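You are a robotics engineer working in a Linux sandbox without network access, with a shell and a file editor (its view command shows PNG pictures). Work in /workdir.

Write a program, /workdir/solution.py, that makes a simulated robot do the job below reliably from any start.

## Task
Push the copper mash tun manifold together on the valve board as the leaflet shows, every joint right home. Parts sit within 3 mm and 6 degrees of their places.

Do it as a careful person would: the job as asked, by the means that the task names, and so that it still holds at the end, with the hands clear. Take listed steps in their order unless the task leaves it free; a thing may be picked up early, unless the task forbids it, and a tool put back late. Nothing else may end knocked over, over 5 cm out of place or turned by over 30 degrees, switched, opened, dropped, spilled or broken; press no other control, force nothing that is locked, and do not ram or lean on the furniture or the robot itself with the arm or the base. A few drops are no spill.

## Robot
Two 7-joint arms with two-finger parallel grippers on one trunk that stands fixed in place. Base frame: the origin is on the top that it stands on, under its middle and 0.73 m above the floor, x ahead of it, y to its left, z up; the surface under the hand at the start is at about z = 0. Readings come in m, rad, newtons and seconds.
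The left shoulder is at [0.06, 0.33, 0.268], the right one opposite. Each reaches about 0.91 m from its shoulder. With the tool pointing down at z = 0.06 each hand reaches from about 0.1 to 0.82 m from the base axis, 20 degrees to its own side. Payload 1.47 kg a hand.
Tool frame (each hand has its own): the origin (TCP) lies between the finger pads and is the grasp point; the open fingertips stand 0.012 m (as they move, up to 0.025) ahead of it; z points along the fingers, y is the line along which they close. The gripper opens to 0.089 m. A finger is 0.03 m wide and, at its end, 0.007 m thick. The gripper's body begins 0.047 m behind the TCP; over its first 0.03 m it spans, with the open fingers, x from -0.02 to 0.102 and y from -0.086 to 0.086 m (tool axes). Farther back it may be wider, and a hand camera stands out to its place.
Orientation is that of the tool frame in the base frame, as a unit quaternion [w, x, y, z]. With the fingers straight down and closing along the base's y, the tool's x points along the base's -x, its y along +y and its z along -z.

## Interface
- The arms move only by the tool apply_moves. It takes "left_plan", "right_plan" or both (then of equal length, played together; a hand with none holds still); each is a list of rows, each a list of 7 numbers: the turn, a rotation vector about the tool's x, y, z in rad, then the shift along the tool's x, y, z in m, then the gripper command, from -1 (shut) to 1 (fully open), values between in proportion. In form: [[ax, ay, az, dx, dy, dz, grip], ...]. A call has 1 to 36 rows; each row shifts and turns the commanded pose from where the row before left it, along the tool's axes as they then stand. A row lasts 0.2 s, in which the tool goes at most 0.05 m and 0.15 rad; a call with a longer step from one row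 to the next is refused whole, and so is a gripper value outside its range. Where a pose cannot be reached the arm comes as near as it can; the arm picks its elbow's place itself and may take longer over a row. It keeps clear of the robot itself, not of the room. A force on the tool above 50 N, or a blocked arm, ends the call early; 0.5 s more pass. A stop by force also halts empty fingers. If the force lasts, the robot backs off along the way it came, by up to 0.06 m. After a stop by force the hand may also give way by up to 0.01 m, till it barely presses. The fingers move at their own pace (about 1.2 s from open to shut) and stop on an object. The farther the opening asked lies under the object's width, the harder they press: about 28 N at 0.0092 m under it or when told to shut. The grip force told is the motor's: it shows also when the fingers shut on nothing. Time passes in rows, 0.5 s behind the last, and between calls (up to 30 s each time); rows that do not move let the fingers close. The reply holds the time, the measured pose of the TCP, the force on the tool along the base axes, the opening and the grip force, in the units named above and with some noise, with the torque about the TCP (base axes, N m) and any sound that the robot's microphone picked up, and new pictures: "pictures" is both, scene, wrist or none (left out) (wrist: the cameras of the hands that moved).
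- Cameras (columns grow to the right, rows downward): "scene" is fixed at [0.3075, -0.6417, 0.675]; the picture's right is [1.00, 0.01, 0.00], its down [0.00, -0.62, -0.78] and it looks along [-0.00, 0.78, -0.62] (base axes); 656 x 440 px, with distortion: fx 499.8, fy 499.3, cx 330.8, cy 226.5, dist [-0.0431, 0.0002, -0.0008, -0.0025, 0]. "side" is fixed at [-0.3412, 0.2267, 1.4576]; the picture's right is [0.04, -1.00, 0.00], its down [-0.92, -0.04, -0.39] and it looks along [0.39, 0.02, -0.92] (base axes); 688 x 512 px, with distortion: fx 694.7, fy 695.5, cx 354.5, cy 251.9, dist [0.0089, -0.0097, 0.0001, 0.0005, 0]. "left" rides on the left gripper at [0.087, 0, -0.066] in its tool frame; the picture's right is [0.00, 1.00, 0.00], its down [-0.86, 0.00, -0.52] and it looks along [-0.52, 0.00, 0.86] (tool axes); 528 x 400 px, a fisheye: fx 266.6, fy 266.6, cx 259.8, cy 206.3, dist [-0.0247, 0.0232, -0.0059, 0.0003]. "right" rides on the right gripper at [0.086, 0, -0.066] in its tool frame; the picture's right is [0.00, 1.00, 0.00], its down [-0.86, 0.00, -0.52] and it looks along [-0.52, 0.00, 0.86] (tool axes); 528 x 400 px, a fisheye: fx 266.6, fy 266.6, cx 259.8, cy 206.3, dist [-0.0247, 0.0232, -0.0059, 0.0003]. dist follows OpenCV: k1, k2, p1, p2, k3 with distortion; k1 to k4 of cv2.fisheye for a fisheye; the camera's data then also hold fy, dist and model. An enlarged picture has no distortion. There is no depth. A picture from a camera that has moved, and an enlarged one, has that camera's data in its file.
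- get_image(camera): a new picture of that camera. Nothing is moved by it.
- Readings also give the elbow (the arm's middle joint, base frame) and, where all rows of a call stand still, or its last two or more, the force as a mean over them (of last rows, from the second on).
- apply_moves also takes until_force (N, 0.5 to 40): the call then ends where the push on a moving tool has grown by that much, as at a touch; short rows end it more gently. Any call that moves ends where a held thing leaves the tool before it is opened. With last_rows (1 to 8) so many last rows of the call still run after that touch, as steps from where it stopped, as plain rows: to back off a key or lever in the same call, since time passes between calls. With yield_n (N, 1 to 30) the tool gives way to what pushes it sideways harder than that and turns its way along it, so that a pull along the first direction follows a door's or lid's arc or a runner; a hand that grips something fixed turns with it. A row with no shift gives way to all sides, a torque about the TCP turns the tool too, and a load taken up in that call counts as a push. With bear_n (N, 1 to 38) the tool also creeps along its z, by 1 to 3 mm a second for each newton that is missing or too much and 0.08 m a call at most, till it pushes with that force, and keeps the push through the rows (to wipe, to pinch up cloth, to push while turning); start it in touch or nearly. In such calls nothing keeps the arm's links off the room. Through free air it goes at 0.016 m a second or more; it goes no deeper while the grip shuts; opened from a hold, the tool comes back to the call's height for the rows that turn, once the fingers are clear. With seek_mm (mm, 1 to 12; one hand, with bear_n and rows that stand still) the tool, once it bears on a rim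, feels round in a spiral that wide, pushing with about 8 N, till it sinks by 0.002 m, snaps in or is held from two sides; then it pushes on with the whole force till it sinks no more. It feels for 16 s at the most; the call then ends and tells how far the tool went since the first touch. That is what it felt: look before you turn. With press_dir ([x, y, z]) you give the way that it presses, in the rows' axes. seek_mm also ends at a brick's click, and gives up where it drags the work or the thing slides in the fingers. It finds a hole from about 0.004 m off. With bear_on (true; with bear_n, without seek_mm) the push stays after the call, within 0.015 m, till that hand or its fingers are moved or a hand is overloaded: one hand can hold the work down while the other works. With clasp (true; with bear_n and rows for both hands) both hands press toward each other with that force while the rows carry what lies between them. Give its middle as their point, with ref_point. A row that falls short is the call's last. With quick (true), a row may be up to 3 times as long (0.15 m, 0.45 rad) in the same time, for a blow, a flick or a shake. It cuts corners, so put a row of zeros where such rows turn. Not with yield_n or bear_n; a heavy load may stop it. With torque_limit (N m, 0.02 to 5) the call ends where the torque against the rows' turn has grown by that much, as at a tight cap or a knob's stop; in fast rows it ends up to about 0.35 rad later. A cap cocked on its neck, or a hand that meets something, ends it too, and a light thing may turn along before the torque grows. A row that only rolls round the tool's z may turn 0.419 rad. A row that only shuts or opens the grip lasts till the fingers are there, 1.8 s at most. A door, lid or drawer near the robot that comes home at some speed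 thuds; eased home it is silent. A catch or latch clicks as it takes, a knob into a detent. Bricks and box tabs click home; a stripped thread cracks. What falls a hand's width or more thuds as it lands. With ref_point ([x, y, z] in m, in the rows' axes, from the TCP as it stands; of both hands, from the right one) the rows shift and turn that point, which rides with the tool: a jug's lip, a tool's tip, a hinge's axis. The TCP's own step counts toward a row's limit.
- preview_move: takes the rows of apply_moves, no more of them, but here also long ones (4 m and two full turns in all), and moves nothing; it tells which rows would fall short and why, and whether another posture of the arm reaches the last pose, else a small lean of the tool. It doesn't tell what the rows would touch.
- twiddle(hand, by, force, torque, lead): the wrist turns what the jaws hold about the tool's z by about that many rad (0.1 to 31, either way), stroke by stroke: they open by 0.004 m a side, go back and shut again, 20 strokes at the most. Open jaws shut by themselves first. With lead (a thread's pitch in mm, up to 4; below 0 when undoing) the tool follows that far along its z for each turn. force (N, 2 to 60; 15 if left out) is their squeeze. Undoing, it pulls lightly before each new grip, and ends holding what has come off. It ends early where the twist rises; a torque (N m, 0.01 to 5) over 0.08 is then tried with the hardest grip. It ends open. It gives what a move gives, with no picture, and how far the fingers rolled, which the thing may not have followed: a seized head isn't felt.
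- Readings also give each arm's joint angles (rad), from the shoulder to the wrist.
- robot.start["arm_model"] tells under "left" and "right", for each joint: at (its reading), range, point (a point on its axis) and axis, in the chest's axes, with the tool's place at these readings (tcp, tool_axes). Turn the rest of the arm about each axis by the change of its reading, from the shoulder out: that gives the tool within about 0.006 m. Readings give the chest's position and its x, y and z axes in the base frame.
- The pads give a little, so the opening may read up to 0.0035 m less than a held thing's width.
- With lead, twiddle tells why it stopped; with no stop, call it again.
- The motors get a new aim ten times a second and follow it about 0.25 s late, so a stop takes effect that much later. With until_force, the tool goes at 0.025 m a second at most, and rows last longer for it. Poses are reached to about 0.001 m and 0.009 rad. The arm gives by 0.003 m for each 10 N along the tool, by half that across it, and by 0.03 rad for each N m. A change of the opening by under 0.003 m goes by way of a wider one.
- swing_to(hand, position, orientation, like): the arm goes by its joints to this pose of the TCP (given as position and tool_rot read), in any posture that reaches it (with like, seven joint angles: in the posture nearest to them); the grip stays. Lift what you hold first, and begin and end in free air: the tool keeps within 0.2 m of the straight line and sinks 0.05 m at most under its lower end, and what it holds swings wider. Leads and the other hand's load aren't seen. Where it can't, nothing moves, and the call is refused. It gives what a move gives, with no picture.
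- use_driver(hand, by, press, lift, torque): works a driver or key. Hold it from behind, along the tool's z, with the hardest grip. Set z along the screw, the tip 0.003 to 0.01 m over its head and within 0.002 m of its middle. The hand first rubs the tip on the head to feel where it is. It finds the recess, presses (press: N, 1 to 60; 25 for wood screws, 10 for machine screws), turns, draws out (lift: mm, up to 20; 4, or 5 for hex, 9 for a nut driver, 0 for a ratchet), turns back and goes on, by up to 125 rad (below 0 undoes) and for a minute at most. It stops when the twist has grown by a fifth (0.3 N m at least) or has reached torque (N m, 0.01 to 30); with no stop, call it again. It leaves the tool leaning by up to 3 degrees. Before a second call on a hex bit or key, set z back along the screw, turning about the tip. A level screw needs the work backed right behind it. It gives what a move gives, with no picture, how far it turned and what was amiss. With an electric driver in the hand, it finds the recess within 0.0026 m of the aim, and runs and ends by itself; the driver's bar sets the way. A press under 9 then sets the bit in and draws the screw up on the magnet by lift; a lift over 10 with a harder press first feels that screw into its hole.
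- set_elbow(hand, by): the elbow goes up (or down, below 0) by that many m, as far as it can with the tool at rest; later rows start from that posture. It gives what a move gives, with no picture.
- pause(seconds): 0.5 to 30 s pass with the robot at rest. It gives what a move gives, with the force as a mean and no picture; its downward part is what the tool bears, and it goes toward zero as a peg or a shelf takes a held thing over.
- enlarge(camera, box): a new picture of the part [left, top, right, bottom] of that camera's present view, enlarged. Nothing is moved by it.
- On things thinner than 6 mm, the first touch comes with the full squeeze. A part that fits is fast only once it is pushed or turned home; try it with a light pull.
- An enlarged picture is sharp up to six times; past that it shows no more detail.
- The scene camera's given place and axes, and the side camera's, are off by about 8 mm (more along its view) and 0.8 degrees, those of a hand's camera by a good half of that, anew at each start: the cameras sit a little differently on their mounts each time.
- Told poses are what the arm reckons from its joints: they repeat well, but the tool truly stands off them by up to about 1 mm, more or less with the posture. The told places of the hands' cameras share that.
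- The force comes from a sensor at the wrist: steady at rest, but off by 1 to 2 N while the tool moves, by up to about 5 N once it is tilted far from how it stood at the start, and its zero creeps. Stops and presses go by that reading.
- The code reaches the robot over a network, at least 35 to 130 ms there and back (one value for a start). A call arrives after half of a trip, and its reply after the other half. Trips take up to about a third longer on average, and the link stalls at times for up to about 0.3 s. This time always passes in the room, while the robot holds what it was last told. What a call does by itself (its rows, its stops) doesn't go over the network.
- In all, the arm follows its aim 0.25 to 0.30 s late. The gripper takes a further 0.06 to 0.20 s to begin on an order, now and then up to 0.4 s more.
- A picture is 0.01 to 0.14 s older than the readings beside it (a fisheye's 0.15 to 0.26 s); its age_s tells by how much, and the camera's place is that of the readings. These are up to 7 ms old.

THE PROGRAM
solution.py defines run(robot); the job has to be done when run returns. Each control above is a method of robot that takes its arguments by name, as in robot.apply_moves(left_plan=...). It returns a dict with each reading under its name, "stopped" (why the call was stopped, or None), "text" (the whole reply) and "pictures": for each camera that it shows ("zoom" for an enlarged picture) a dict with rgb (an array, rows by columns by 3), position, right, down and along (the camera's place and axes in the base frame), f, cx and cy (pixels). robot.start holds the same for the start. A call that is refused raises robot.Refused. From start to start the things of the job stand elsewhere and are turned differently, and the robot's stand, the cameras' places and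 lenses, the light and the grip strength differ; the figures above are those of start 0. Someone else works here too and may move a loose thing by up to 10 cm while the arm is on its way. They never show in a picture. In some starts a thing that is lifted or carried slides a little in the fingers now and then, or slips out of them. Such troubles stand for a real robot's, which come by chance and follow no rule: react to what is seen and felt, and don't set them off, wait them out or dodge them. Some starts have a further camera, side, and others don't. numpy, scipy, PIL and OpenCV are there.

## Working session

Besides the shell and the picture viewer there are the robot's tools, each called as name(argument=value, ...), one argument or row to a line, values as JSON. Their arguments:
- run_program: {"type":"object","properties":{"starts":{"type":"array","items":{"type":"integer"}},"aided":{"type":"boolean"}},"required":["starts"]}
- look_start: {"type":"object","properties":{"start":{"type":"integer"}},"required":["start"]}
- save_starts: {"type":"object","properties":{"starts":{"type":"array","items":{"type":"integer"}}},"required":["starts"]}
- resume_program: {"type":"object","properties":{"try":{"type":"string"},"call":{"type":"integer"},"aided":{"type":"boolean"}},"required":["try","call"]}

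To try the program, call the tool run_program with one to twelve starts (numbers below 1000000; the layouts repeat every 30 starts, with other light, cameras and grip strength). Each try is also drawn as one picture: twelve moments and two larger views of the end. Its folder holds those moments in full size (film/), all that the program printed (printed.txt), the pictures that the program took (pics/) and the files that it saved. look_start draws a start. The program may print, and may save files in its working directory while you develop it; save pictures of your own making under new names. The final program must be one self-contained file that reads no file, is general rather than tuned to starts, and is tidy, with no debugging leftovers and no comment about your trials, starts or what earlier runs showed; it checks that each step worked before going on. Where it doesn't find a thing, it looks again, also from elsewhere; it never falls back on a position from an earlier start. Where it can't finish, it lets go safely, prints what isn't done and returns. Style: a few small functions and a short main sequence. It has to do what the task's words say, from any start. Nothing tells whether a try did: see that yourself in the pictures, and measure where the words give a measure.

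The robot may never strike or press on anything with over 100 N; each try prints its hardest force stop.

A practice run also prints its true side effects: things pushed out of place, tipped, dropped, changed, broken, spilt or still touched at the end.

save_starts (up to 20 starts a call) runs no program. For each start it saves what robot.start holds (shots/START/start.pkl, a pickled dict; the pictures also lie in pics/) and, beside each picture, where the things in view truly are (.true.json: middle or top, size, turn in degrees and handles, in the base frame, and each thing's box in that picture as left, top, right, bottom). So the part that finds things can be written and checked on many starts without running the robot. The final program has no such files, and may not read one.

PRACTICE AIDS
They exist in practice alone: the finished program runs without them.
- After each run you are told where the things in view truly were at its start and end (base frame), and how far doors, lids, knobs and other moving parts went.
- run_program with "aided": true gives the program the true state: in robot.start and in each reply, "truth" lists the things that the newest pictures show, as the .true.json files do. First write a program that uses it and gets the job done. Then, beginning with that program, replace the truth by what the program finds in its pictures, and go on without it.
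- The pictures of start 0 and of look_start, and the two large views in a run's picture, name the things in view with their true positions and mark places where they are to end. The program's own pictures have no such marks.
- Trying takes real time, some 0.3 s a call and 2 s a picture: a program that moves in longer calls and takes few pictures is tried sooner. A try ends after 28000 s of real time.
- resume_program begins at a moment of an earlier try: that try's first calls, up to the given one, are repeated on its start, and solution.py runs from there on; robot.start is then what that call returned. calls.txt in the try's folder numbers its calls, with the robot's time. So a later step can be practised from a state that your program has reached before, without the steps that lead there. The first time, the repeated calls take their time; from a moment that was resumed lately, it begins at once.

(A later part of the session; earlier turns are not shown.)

View /tmp/m.png

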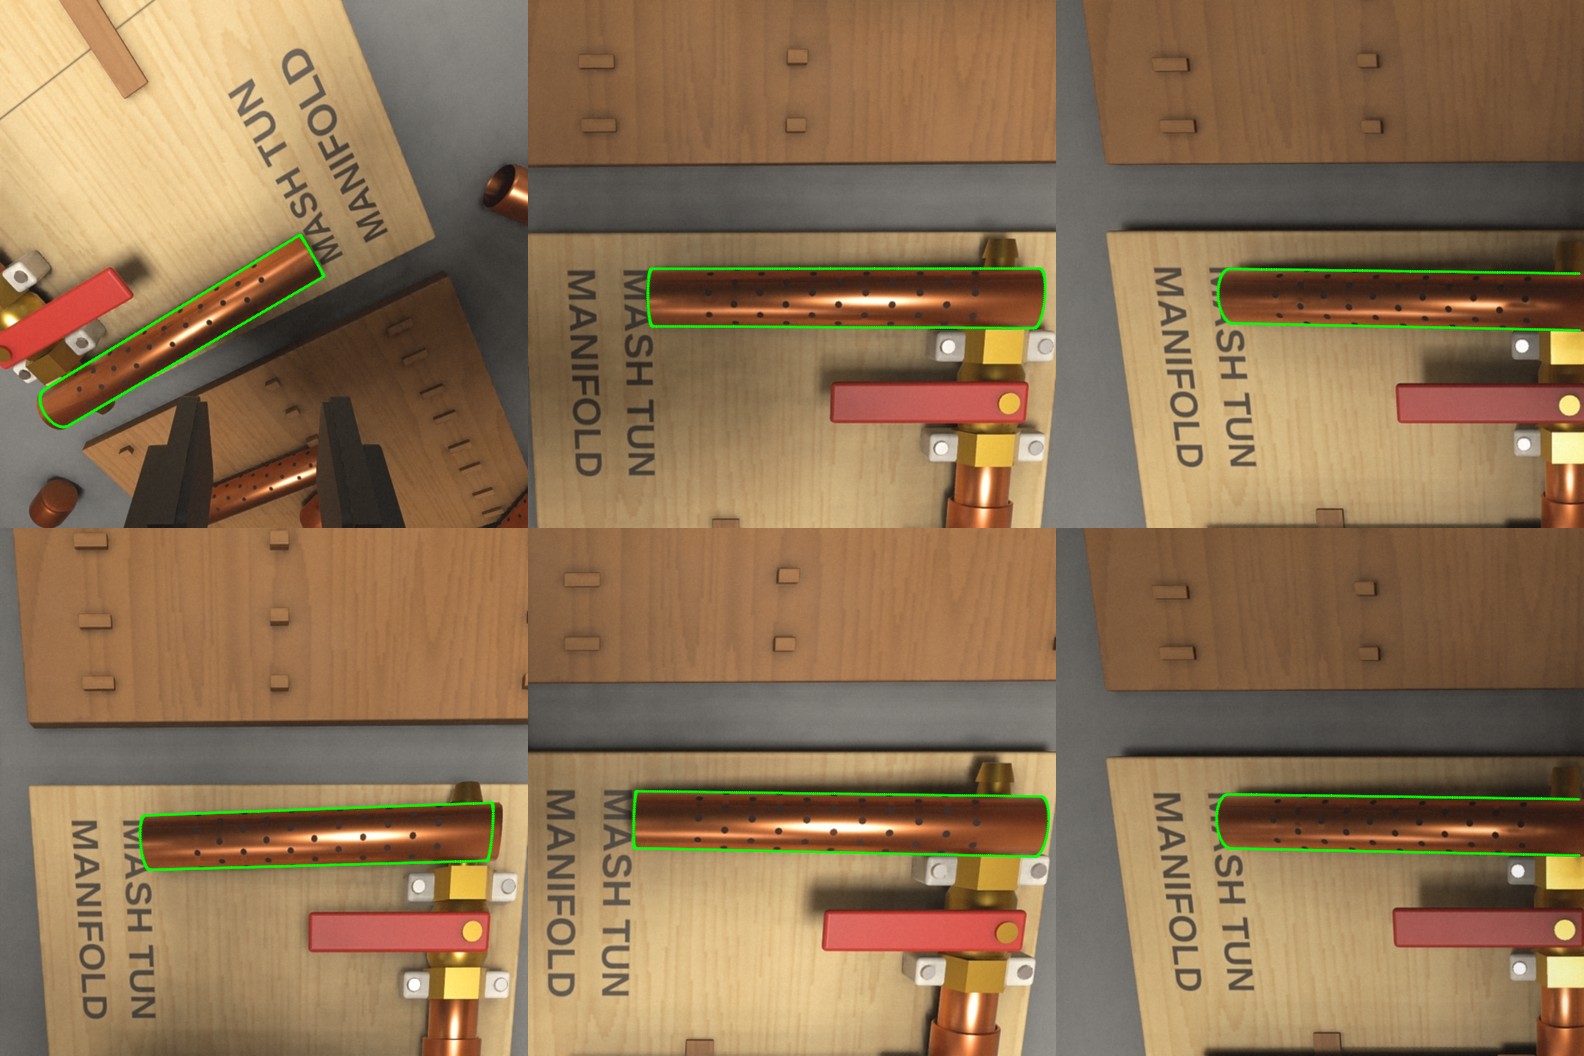

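```bash
cd /workdir && ls && wc -l src/*.py && cat dev/mk.sh && ls runs | tail -30
```

```text
__pycache__
dev
pics
runs
shots
solution.py
src
src_bak1
src_bak2
src_bak3
src_bak4
src_bak5
src_bak6
src_bak7
start0
   28 src/00_head.py
   78 src/10_geometry.py
  138 src/15_shapes.py
  108 src/20_camera.py
  225 src/30_fit.py
  202 src/40_arm.py
  261 src/50_bench.py
  257 src/60_grip.py
  119 src/70_join.py
  123 src/90_main.py
 1539 total
cd /workdir; cat src/[0-9]*.py $* dev/dbg.py > solution.py; python3 -m py_compile solution.py
033_start4
033_start5
033_start6
033_start7
033_start8
034_start4
035_start11
035_start12
035_start13
035_start14
035_start15
035_start17
035_start18
035_start19
035_start33
035_start34
035_start36
035_start8
036_start60
036_start61
036_start62
036_start63
036_start64
036_start65
036_start66
036_start67
036_start68
036_start69
036_start70
036_start76
```

```bash
cd /workdir && cat src/[0-9]*.py | head -520
```

```text
"""Assemble the copper mash tun manifold on its valve board, in the leaflet's order.

The hand cameras find the board and the parts by fitting their shapes to edges. Each part is first
laid flat on the board, gripped afresh, measured against its joint and pushed home. At the end the
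whole manifold is measured, and whatever is off its place is put right.
"""
from collections import namedtuple
from contextlib import suppress
from functools import cache, cached_property
from itertools import islice, pairwise, product

import cv2
import numpy as np
from numpy.linalg import inv, norm
from scipy.spatial import ConvexHull
from scipy.spatial.transform import Rotation

PIPE, SOCKET, WAIST = 0.011, 0.0133, 0.0124     # outer radii
SHOULDER, LEG = 0.014, 0.0308                   # from a fitting's middle to its sockets and their mouths
DEPTH = 0.0161                                  # of a joint that is home
AXIS = 0.0135                                   # height of the manifold's axes over the board
PITCH = 0.075                                   # between two branches
OVERTRAVEL = 0.0005                             # a part is pushed so far past its drawn place
BOARD_TOP = 0.0175
FULL_OPENING = 0.089
HOVER = 0.155                                   # height of the TCP between two places
ELBOW_ROOM = 0.75                               # from the board's middle to the wall on its left
X, Y, UP = np.eye(3)


# ---------------------------------------------------------------- geometry

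def turn(vector):
    """Rotation matrix of a rotation vector."""
    return cv2.Rodrigues(np.asarray(vector, float))[0]


def angles(rotation):
    """Rotation vector of a rotation matrix."""
    return Rotation.from_matrix(rotation).as_rotvec()


def pose(place=(0, 0, 0), rotation=np.eye(3)):
    T = np.eye(4)
    T[:3, :3], T[:3, 3] = rotation, place
    return T


def flat(x=0.0, y=0.0, z=0.0, yaw=0.0):
    return pose((x, y, z), turn(yaw * UP))


def hand_pose(place, heading, lean=0.0):
    """Fingers down, closing level, camera toward the heading; a positive lean lifts the camera."""
    return pose(place, turn(heading * UP) @ turn(np.pi * X) @ turn(lean * Y))


def shifted(T, by):
    return pose(T[:3, 3] + by, T[:3, :3])


def at_height(T, z):
    return shifted(T, (z - T[2, 3]) * UP)


def backed(T, rise):
    """A hand's pose drawn back along its fingers, or more steeply where they lean far, till it is so much higher."""
    aside = T[:2, 2] / T[2, 2]
    return shifted(T, rise * np.r_[aside / max(1, norm(aside) / 0.62), 1])


def over(T):
    return backed(T, HOVER - T[2, 3])


def between(A, B, share):
    twist = angles(B[:3, :3] @ A[:3, :3].T)
    return pose(A[:3, 3] + share * (B[:3, 3] - A[:3, 3]), turn(share * twist) @ A[:3, :3])


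def placed(T, points):
    return np.asarray(points, float) @ T[:3, :3].T + T[:3, 3]


def heading_of(T):
    return np.arctan2(T[1, 0], T[0, 0])


def apart(A, B):
    return norm(A[:3, 3] - B[:3, 3])


def angle_between(A, B):
    return norm(angles(A[:3, :3].T @ B[:3, :3]))


def unit(vectors):
    return vectors / (norm(vectors, axis=-1, keepdims=True) + 1e-12)


def grid(*ranges):
    return np.stack(np.meshgrid(*ranges, indexing='ij'), -1).reshape(-1, len(ranges)).astype(float)


def circle(count):
    return np.arange(count) * 2 * np.pi / count


# ---------------------------------------------------------------- shapes
# A shape is a list of convex solids, each given by its corner points. A part's x axis points
# toward the joint that it is pushed onto; the board's points along the main line to the valve.

def ring(middle, axis, radius):
    side, around = unit(np.cross(axis, UP + 1e-6 * Y)), circle(24)[:, None]
    return middle + radius * (np.cos(around) * side + np.sin(around) * np.cross(side, axis))


def tube(axis, start, end, radius):
    return np.vstack([ring(at * axis, axis, radius) for at in (start, end)])


BEND = np.vstack([ring(SHOULDER * (1 - np.array([np.sin(a), np.cos(a), 1])), np.cos(a) * X - np.sin(a) * Y, WAIST)
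                  for a in circle(24)[:7]])
PARTS = {
    'tee': [tube(axis, SHOULDER, LEG, SOCKET) for axis in (X, -X, Y)]
    + [tube(X, -SHOULDER, SHOULDER, WAIST), tube(Y, 0, SHOULDER, WAIST)],
    'elbow': [tube(X, SHOULDER, LEG, SOCKET), tube(Y, SHOULDER, LEG, SOCKET), BEND],
    'short pipe': [tube(X, -0.0224, 0.0224, PIPE)],
    'drilled pipe': [tube(X, -0.0742, 0.0742, PIPE)],
    'stop end': [tube(X, -0.007, 0.0103, 0.0132), tube(X, -0.0103, -0.007, 0.0122)],
}
FITTINGS = ('tee', 'elbow')
SHEET_TOP = np.array([0.15, 0, 0.26])
SHAPES = {
    **PARTS,
    'board': [grid((-0.249, 0.1398), (-0.0318, 0.191), (-0.0011, -0.001))],
    'slab': [grid((-0.249, 0.1398), (-0.0318, 0.191), (-0.1, 0))],
    'strip': [grid((-0.246, 0.021), (0.1017, 0.1138), (-0.01, 0.0025))],
    'stub': [tube(X, LEG - DEPTH, 0.047, PIPE)],
    'valve': [grid((0.052, 0.104), (-0.025, 0.025), (0, 0.03)), grid((0.067, 0.086), (-0.009, 0.067), (0.03, 0.04)),
              tube(X, 0.043, 0.052, 0.016) + AXIS * UP, tube(X, 0.104, 0.138, 0.008) + AXIS * UP],
    'leaflet': [np.vstack([grid((0, 0.17), (-0.212, 0.212), (0,)),
                           grid((0, 0.02), (-0.212, 0.212), (0,)) + SHEET_TOP])],
    'mill': [grid((-0.075, 0.075), (side * 0.042, side * 0.0855), (-0.045, 0)) for side in (1, -1)]
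    + [grid((side * 0.0215, side * 0.075), (-0.042, 0.042), (-0.045, 0)) for side in (1, -1)]
    + [tube(UP, 0, 0.073, 0.006) + foot for foot in grid((-0.055, 0.055), (-0.055, 0.055), (0,))],
    'arm base': [tube(UP, 0, 0.008, 0.063), tube(UP, 0.19, 0.33, 0.09),
                 np.vstack([tube(UP, 0, 0.2, 0.06) + ahead * X for ahead in (0, 0.017)])],
    'trunk': [tube(UP, 0, 0.09, 0.052), grid((-0.2, 0.01), (-0.04, 0.04), (0, 0.8))],
    'table': [grid((-2, 2), (-2, 2), (-1, 0))],
    'wall': [grid((0, 1), (-2, 2), (0, 2))],
}
FACES = {kind: [np.unique(ConvexHull(solid).equations.round(6), axis=0) for solid in solids]
         for kind, solids in SHAPES.items()}
CORNERS = {kind: np.vstack(solids) for kind, solids in SHAPES.items()}
RADIUS = {kind: CORNERS[kind][:, 2].max() for kind in PARTS}
SPAN = {kind: norm(corners, axis=1).max() for kind, corners in CORNERS.items()}


class Thing:
    def __init__(self, kind, T):
        self.kind, self.T = kind, T

    @property
    def place(self):
        return self.T[:3, 3]

    @property
    def bottom(self):
        return placed(self.T, CORNERS[self.kind])[:, 2].min()

    @property
    def tilt(self):
        """How far a part is from lying flat."""
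        return np.arccos(min(abs(self.T[2, 2]), 1)) if self.kind in FITTINGS else np.arcsin(min(abs(self.T[2, 0]), 1))

    def lies(self):
        """Its pose and, for a pipe, the one with the ends exchanged."""
        return [self.T, self.T @ flat(yaw=np.pi)] if self.kind.endswith('pipe') else [self.T]

    def solids(self):
        return [placed(self.T, solid) for solid in SHAPES[self.kind]]

    def right_side_up(self):
        """Of the poses that a part's symmetry makes alike, take the one whose z points upward."""
        x, y, z = self.T[:3, :3].T
        if self.kind not in FITTINGS:
            y = unit(np.cross(UP + 1e-6 * Y, x))
        elif z[2] < 0:
            x, y = (-x, y) if self.kind == 'tee' else (y, x)
        self.T = pose(self.place, np.column_stack([x, y, np.cross(x, y)]))


def nose(kind):
    return CORNERS[kind][:, 0].max()


def solids_of(things):
    return [solid for thing in things for solid in thing.solids()]


def room(balls, things):
    """The least distance of balls (rows of x, y, z, radius) from the things."""
    least = 0.03
    for thing in things:
        local = (balls[:, :3] - thing.place) @ thing.T[:3, :3]
        near = norm(local, axis=1) - balls[:, 3] < SPAN[thing.kind] + least
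        for faces in FACES[thing.kind] if near.any() else ():
            least = min(least, np.min((local[near] @ faces[:, :3].T + faces[:, 3]).max(1) - balls[near, 3]))
    return least


def fingertip(opening):
    """How far the fingertips stand ahead of the TCP."""
    return 0.025 - 0.013 * (max(opening - 0.018, 0) / 0.071) ** 2


def hand_solids(opening):
    """Fingers, knuckles and body in the tool's frame, as they hide things from the hand's camera."""
    y, z = opening / 2, fingertip(opening)
    finger = np.vstack([grid((-0.015, 0.015), (y, y + 0.007), (z,)),
                        grid((-0.015, 0.015), (y, y + 0.013), (z - 0.015, z - 0.05))])
    knuckle = np.vstack([grid((-0.014, 0.014), (y - 0.004, y + 0.02), (z - 0.045,)),
                         grid((-0.01, 0.01), (0.02, y + 0.042), (-0.055, -0.075)),
                         grid((-0.01, 0.01), (0.02, 0.055), (-0.105,))])
    body = np.vstack([grid((-0.021, 0.021), (-0.05, 0.05), (-0.062,)), grid((-0.036, 0.036), (-0.05, 0.05), (-0.11,))])
    return [finger, finger * (1, -1, 1), knuckle, knuckle * (1, -1, 1), body]


def hand_balls(T, opening):
    """Balls that fill the fingers, the gripper, its camera and the wrist at a pose."""
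    y, z, across = opening / 2, fingertip(opening), np.linspace(-0.015, 0.015, 7)
    side = np.vstack([grid(across, (y, y + 0.007), (z, z - 0.005), (0,)),
                      grid(across, (y, y + 0.0135), z - np.array([0.009, 0.015, 0.022, 0.03, 0.04]), (0,)),
                      (0, y + 0.008, z - 0.055, 0.016), (0, y + 0.026, -0.065, 0.017), (0, 0.03, -0.095, 0.028)])
    balls = np.vstack([side, side * (1, -1, 1, 1), (0.087, 0, -0.066, 0.02), (0.06, 0, -0.09, 0.018),
                       (-0.03, 0, -0.105, 0.027), grid((0,), (0,), (-0.11, -0.15, -0.2, -0.25), (0.046,))])
    return np.column_stack([placed(T, balls[:, :3]), balls[:, 3]])


def part_balls(kind, T):
    corners = np.vstack([CORNERS[kind][::3], [solid.mean(0) for solid in SHAPES[kind]]])
    points = placed(T, np.vstack([corners * (share, 1, 1) for share in (1, 0.75, 0.5, 0.25, 0)]))
    return np.column_stack([points, np.zeros(len(points))])


# ---------------------------------------------------------------- pictures

class View:
    """One picture with its camera's geometry, corrected by how the camera truly sits on its mount."""

    def __init__(self, picture, mount, hand=()):
        axes = np.column_stack([picture['right'], picture['down'], picture['along']])
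        self.told = pose(picture['position'], Rotation.from_matrix(axes).as_matrix())
        self.rgb, self.focal, self.hand = picture['rgb'], picture['f'], list(hand)
        self.middle = np.array([picture['cx'], picture['cy']]) - 0.5       # told from the first pixel's corner
        self.bend = np.r_[picture['dist'][::-1], 1] if picture.get('model') == 'fisheye' else None
        self.correct(mount)

    def correct(self, mount):
        T = self.told @ pose(mount[:3], turn(mount[3:]))
        self.eye, self.axes = T[:3, 3], T[:3, :3]

    def pixels(self, points):
        seen = (points - self.eye) @ self.axes
        if self.bend is None:
            return self.middle + self.focal * seen[..., :2] / np.maximum(seen[..., 2:], 1e-3)
        angle = np.arctan2(norm(seen[..., :2], axis=-1, keepdims=True), seen[..., 2:])
        return self.middle + self.focal * unit(seen[..., :2]) * angle * np.polyval(self.bend, angle ** 2)

    def sample(self, image, points, outside=0):
        """The image's values at a 2-D array of points in space."""
        return cv2.remap(image, self.pixels(points).astype(np.float32), None, cv2.INTER_LINEAR,
                         borderValue=(outside,) * 4)

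    @cached_property
    def logs(self):
        return np.log(np.maximum(cv2.GaussianBlur(self.rgb.astype(np.float32), (0, 0), 0.9) - 10, 4))

    @cached_property
    def redness(self):
        """log(red / green): highest on copper, middling on wood, lowest on the table; blind to shadows."""
        return self.logs[..., 0] - self.logs[..., 1]

    @cached_property
    def brightness(self):
        return cv2.GaussianBlur(self.rgb.astype(np.float32) @ np.float32([0.3, 0.59, 0.11]), (0, 0), 0.6)

    @cached_property
    def blind(self):
        """Mask of the pixels that tell nothing: the hand's own fingers and the picture's rim."""
        dark = cv2.dilate((self.rgb.max(2) < 4).astype(np.uint8), np.ones((15, 15), np.uint8))
        fingers = cv2.dilate(self.cover(self.hand), np.ones((7, 7), np.uint8))
        return np.pad((fingers | dark * (self.bend is not None))[4:-4, 4:-4], 4, constant_values=1)

    def ahead(self, solids):
        """The solids, cut off where they reach behind a camera that is no fisheye."""
        for solid in solids:
            depth = (solid - self.eye) @ self.axes[:, 2] - 0.02
            front = (depth > 0) | (self.bend is not None)
            share = depth[front, None] / (depth[front, None] - depth[~front])
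            cuts = solid[front, None] + share[..., None] * (solid[~front] - solid[front, None])
            if front.any():
                yield np.vstack([solid[front], *cuts]) if cuts.size else solid

    def cover(self, solids):
        """Mask of the pixels that the solids cover."""
        mask = np.zeros(self.rgb.shape[:2], np.uint8)
        for solid in self.ahead(solids):
            hull = cv2.convexHull(np.clip(16 * self.pixels(solid), -1e6, 1e6).astype(np.int32))
            cv2.fillConvexPoly(mask, hull, 1, shift=4)
        return mask

    def outline(self, solids, others, spacing):
        """Points on the silhouette of the solids that no solid hides, with their outward image normals."""
        points, normals = [np.zeros((0, 3))], [np.zeros((0, 2))]
        for solid in self.ahead(solids):
            corners = solid[cv2.convexHull(self.pixels(solid).astype(np.float32), returnPoints=False).ravel()]
            sides = np.roll(corners, -1, 0) - corners
            ends = np.cumsum(norm(sides, axis=1))
            along = np.arange(spacing / 2, ends[-1], spacing)
            side = np.searchsorted(ends, along)
            points.append(corners[side] + sides[side] + unit(sides[side]) * (along - ends[side])[:, None])
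            tangent = self.pixels(points[-1] + 1e-4 * unit(sides[side])) - self.pixels(points[-1])
            normals.append(unit(tangent)[:, ::-1] * (1, -1))
        points, normals = np.vstack(points), np.vstack(normals)
        x, y = np.round(self.pixels(points) + 2.5 * normals).astype(int).T
        hidden = self.cover(solids + others) | self.blind
        free = hidden[np.clip(y, 0, len(hidden) - 1), np.clip(x, 0, hidden.shape[1] - 1)] == 0
        return points[free], normals[free]

    def edges(self, points, normals, reach, copper):
        """Across each outline point the likeliest edge: its pixel and how clear it is, from 0 to 1.

        Colour tells the edge of copper from that of a shadow, but only brightness is sharp.
        The board's edge is where the light first falls off.
        """
        count = int(max(2, reach * self.focal / norm(points.mean(0) - self.eye))) + 4
        offsets = np.arange(-count, count + 1.0)
        spots = (self.pixels(points)[:, None] + normals[:, None] * offsets[:, None]).astype(np.float32)
        light, red = (cv2.remap(image, spots, None, cv2.INTER_LINEAR, borderMode=cv2.BORDER_REPLICATE)
                      for image in (self.brightness, self.redness))
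        dimming = (light[:, 2:-4] - light[:, 4:-2]) / (light[:, :-6] + light[:, 6:] + 20)
        paling = np.clip((red[:, :-6] - red[:, 6:] - 0.03) / 0.1, 0, None)
        undimmed = np.minimum(light[:, :-6] / (light[:, :1] + 1), 1) ** 4
        score = np.tanh(0.6 * paling) * (abs(dimming) + 0.012) if copper else undimmed * dimming
        near = 1 - 0.5 * (offsets[4:-4] / offsets[-4]) ** 2
        rows, best = np.arange(len(score)), np.argmax(np.cbrt(score[:, 1:-1]) * near, 1) + 1
        before, top, after = (score[rows, best + i] for i in (-1, 0, 1))
        fine = np.clip(0.5 * (after - before) / np.maximum(2 * top - before - after, 1e-6), -1, 1)
        clearness = paling[rows, best] if copper else top / 0.06
        return spots[rows, best + 3] + normals * fine[:, None], np.clip(clearness, 0, 1)


# ---------------------------------------------------------------- fitting shapes to pictures

# How freely a fit may shift and turn a thing, along and about the base's axes.
SLIDING = (1e-2, 1e-2, 1e-6, 1e-6, 1e-6, 1e-6)
PLANAR = (1e-2, 1e-2, 1e-6, 1e-6, 1e-6, 1e-1)
SPATIAL = (1e-2, 1e-2, 3e-3, 3e-2, 3e-2, 1e-1)
BAND = 0.11         # half the width of the strip of table that is searched from one place


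def nudged(T, change):
    return pose(T[:3, 3] + change[:3], turn(change[3:6]) @ T[:3, :3])


def refine(thing, views, freedom, others=(), reaches=(4, 3, 2, 1.2, 0.8), mount=None):
    """Slide a thing onto the edges in the views, and the camera's mount too where one is given.

    Tells for each view how many metres of the outline lie on an edge, and how many are in sight.
    """
    board = thing.kind == 'board'
    spacing = 0.005 if board else 0.0012
    others = solids_of(each for each in others if apart(each.T, thing.T) < SPAN[each.kind] + SPAN[thing.kind] + 0.02)
    slack = np.r_[freedom, () if mount is None else (1e-2,) * 3 + (2e-2,) * 3]
    for reach in np.array(reaches) / 1000:
        slopes, misses, heights, grains, owner = [np.zeros((0, len(slack)))], [()], [()], [()], [()]
        for number, view in enumerate(views):
            points, normals = view.outline(thing.solids(), others, spacing)
            if board:           # only steeply seen edges count, and none whose side face shows
                clear = unit(view.eye - points)[:, 2] > 0.55
                clear &= np.sum((view.pixels(points - BOARD_TOP * UP) - view.pixels(points)) * normals, 1) < 1
                crowded = cv2.dilate(view.cover(others), disc(11))
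                clear &= view.sample(crowded, np.vstack([points, UP])[None])[0, :-1] == 0
                points, normals = points[clear], normals[clear]
            if len(points) < 5:
                continue
            found, height = view.edges(points, normals, reach, copper=not board)
            metric = normals * norm(points - view.eye, axis=1, keepdims=True) / view.focal
            motions = [np.broadcast_to(axis, points.shape) for axis in np.eye(3)]
            motions += [np.cross(axis, points - thing.T[:3, 3]) for axis in np.eye(3)]
            motions += [-axis for axis in view.axes.T] + [np.cross(points - view.eye, axis) for axis in view.axes.T]
            here = view.pixels(points)
            slopes.append(np.column_stack([np.sum((view.pixels(points + 1e-5 * motion) - here) * metric, 1) / 1e-5
                                           for motion in motions[:len(slack)]]))
            misses.append(np.sum((found - here) * metric, 1))
            heights.append(height)
            grains.append(norm(metric, axis=1))
            owner.append([number] * len(points))
        J, miss, height, grain, owner = (np.concatenate(each) for each in (slopes, misses, heights, grains, owner))
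        change = np.zeros(len(slack))
        for width in (1, 0.5, 0.25):
            weight = height / (1 + ((miss - J @ change) / (width * reach)) ** 2) ** 2 / 1e-6
            change = np.linalg.solve(J.T * weight @ J + np.diag(slack ** -2), J.T * weight @ miss)
        thing.T = nudged(thing.T, change)
        if mount is not None:
            mount += change[6:]
            for view in views:
                view.correct(mount)
    good = height * np.exp(-((miss - J @ change) / np.maximum(0.0007, 2.4 * grain)) ** 2)
    return spacing * np.array([[good[owner == i].sum(), np.sum(owner == i)] for i in range(len(views))])


def confirmed(thing, view, others, freedom=PLANAR, astray=0.0, share=0.55):
    """Move a thing, which may be so far astray, onto its outline in a view; unless the view does not bear it out."""
    others, offsets = [other for other in others if other is not thing], np.arange(-astray, astray + 0.001, 0.006)
    best = None
    for x, y in grid(offsets, offsets):
        trial = Thing(thing.kind, thing.T @ flat(x, y))
        good, seen = refine(trial, [view], freedom, others, (4, 4, 3, 2, 1.2, 0.8))[0]
        if good > max(share * seen, 0.025):
            best, share = trial, good / seen
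    if best:
        thing.T = best.T
    return best is not None


def plane(middle, half_x, half_y, cell):
    """A level sheet of points round a middle; rows run along x."""
    xs, ys = (np.arange(-round(half / cell), round(half / cell) + 1) * cell for half in (half_x, half_y))
    return (grid(xs, ys, [0]) + middle).reshape(len(xs), len(ys), 3)


def disc(width):
    return cv2.getStructuringElement(cv2.MORPH_ELLIPSE, (int(width) // 2 * 2 + 1,) * 2)


def colours(view, sheet):
    """Redness and yellowness on a sheet of points, both counted from the table's grey, and where they are known."""
    logs, known = view.sample(view.logs, sheet), view.sample(view.blind, sheet, 1) == 0
    red, yellow = logs[..., 0] - logs[..., 1], logs[..., 1] - logs[..., 2]
    lit = known & (logs[..., 1] > np.percentile(logs[known, 1], 75) - 0.8) if known.any() else ~known
    grey = lit & (yellow <= np.percentile(yellow[lit], 35))
    return red - np.median(red[grey]), yellow - np.median(yellow[grey]), known


def copper(view, sheet, others):
    """From 1 where a small red thing stands out from its ground to -1 where none does; 0 where hidden."""
    cell = sheet[1, 0, 0] - sheet[0, 0, 0]
    red, known = view.sample(view.redness, sheet), view.sample(view.blind, sheet, 1) == 0
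    taken = cv2.dilate(view.sample(view.cover(solids_of(others)), sheet), disc(0.006 / cell)) > 0
    red = cv2.morphologyEx(np.where(known & ~taken, red, -1).astype(np.float32), cv2.MORPH_CLOSE, disc(0.008 / cell))
    ground = cv2.morphologyEx(np.where(known & ~taken, red, 2).astype(np.float32), cv2.MORPH_ERODE, disc(0.05 / cell))
    ground = cv2.dilate(np.where(ground < 2, ground, -1), disc(0.05 / cell))
    return np.clip((red - ground - 0.16) / 0.05, -1, 1) * (known & ~taken)


def search(kind, stances, views, maps, sheet, spot=None):
    """For each stance the shape at its best place on the maps and the share of it that matches; best first.

    With a spot, which is a mask on the sheet, only those places count at which the shape touches it.
    """
    middle, cell = sheet.mean((0, 1)), sheet[1, 0, 0] - sheet[0, 0, 0]
    half, results = int(1.5 * SPAN[kind] / cell) + 3, []
    for T in stances:
        solids, match, area = Thing(kind, T).solids(), 0, 0
        for view, evidence in zip(views, maps):
            ray, stencil = middle - view.eye, np.zeros((2 * half + 1,) * 2, np.float32)
            for solid in solids:
                corners = (solid[:, :2] - np.outer(solid[:, 2], ray[:2] / ray[2])) / cell + half
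                cv2.fillConvexPoly(stencil, cv2.convexHull((16 * corners[:, ::-1]).astype(np.int32)), 1, shift=4)
            rimmed = 2 * stencil - cv2.dilate(stencil, disc(5))
            match += cv2.filter2D(evidence, -1, rimmed, borderType=cv2.BORDER_CONSTANT)
            area += stencil.sum()
        touching = spot is None or cv2.filter2D(np.float32(spot), -1, stencil, borderType=cv2.BORDER_CONSTANT) > 0.5
        best = np.unravel_index((match * touching).argmax(), match.shape)
        results.append((match[best], match[best] / area, Thing(kind, shifted(T, sheet[best]))))
    return [result[1:] for result in sorted(results, key=lambda result: -result[0])]


def rests(kind, odd):
    """Stances in which a part may be met: lying flat or, if odd, leaning and standing; all on the same ground."""
    if kind == 'drilled pipe':
        return [] if odd else [flat(yaw=yaw) for yaw in circle(90)[:45]]
    hinges = [turn(a * UP) @ X for a in circle(8)] if kind in FITTINGS else [Y, -Y]
    tips = [turn(angle * hinge) for hinge in hinges for angle in circle(12)[1:4]] if odd else [np.eye(3)]
    return [flat(z=-min(CORNERS[kind] @ tip[2]) - SOCKET, yaw=yaw) @ pose(rotation=tip)
            for tip in tips for yaw in circle(18 if odd else 24)]


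def recognise(views, point, reach, others):
    """Of the parts that come within reach of a point, the one whose outline the pictures bear out best; or None."""
    sheet = plane(point, reach + 0.1, reach + 0.1, 0.002)
    maps = [copper(view, sheet, others) for view in views]
    spot = (norm(sheet - point, axis=2) < reach) & (sum(maps) > 0)
    if spot.sum() < 15:
        return None
    best, merit, share = None, 0.01, 0
    for odd, kind in product((False, True), PARTS):
        if odd and share > 0.8:
            break
        for match, part in search(kind, rests(kind, odd), views, maps, sheet, spot)[:24 if kind == 'stop end' else 6]:
            good, seen = refine(part, views, SPATIAL, others).sum(0) if match > 0.45 else (0, 0)
            if (2.3 * good - 1.3 * seen > merit and -0.012 < part.bottom < 0.04
                    and room(part_balls(kind, part.T), others) > -0.006):
                best, merit, share = part, 2.3 * good - 1.3 * seen, good / seen
    if best:
        best.right_side_up()
    return best


def copper_spots(view, others):
    """Middles and lengths of the copper-coloured patches in the band under the camera that nothing known explains."""
    sheet = plane((0.33, view.eye[1], 0.017), 0.39, 0.33, 0.002)
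    red = colours(view, sheet)[0]
    mask = cv2.morphologyEx(np.uint8(copper(view, sheet, others) > 0), cv2.MORPH_OPEN, disc(3))
    mask = cv2.morphologyEx(cv2.morphologyEx(mask, cv2.MORPH_CLOSE, disc(7)), cv2.MORPH_OPEN, disc(5))
    count, labels = cv2.connectedComponents(mask)
    spots = []
```

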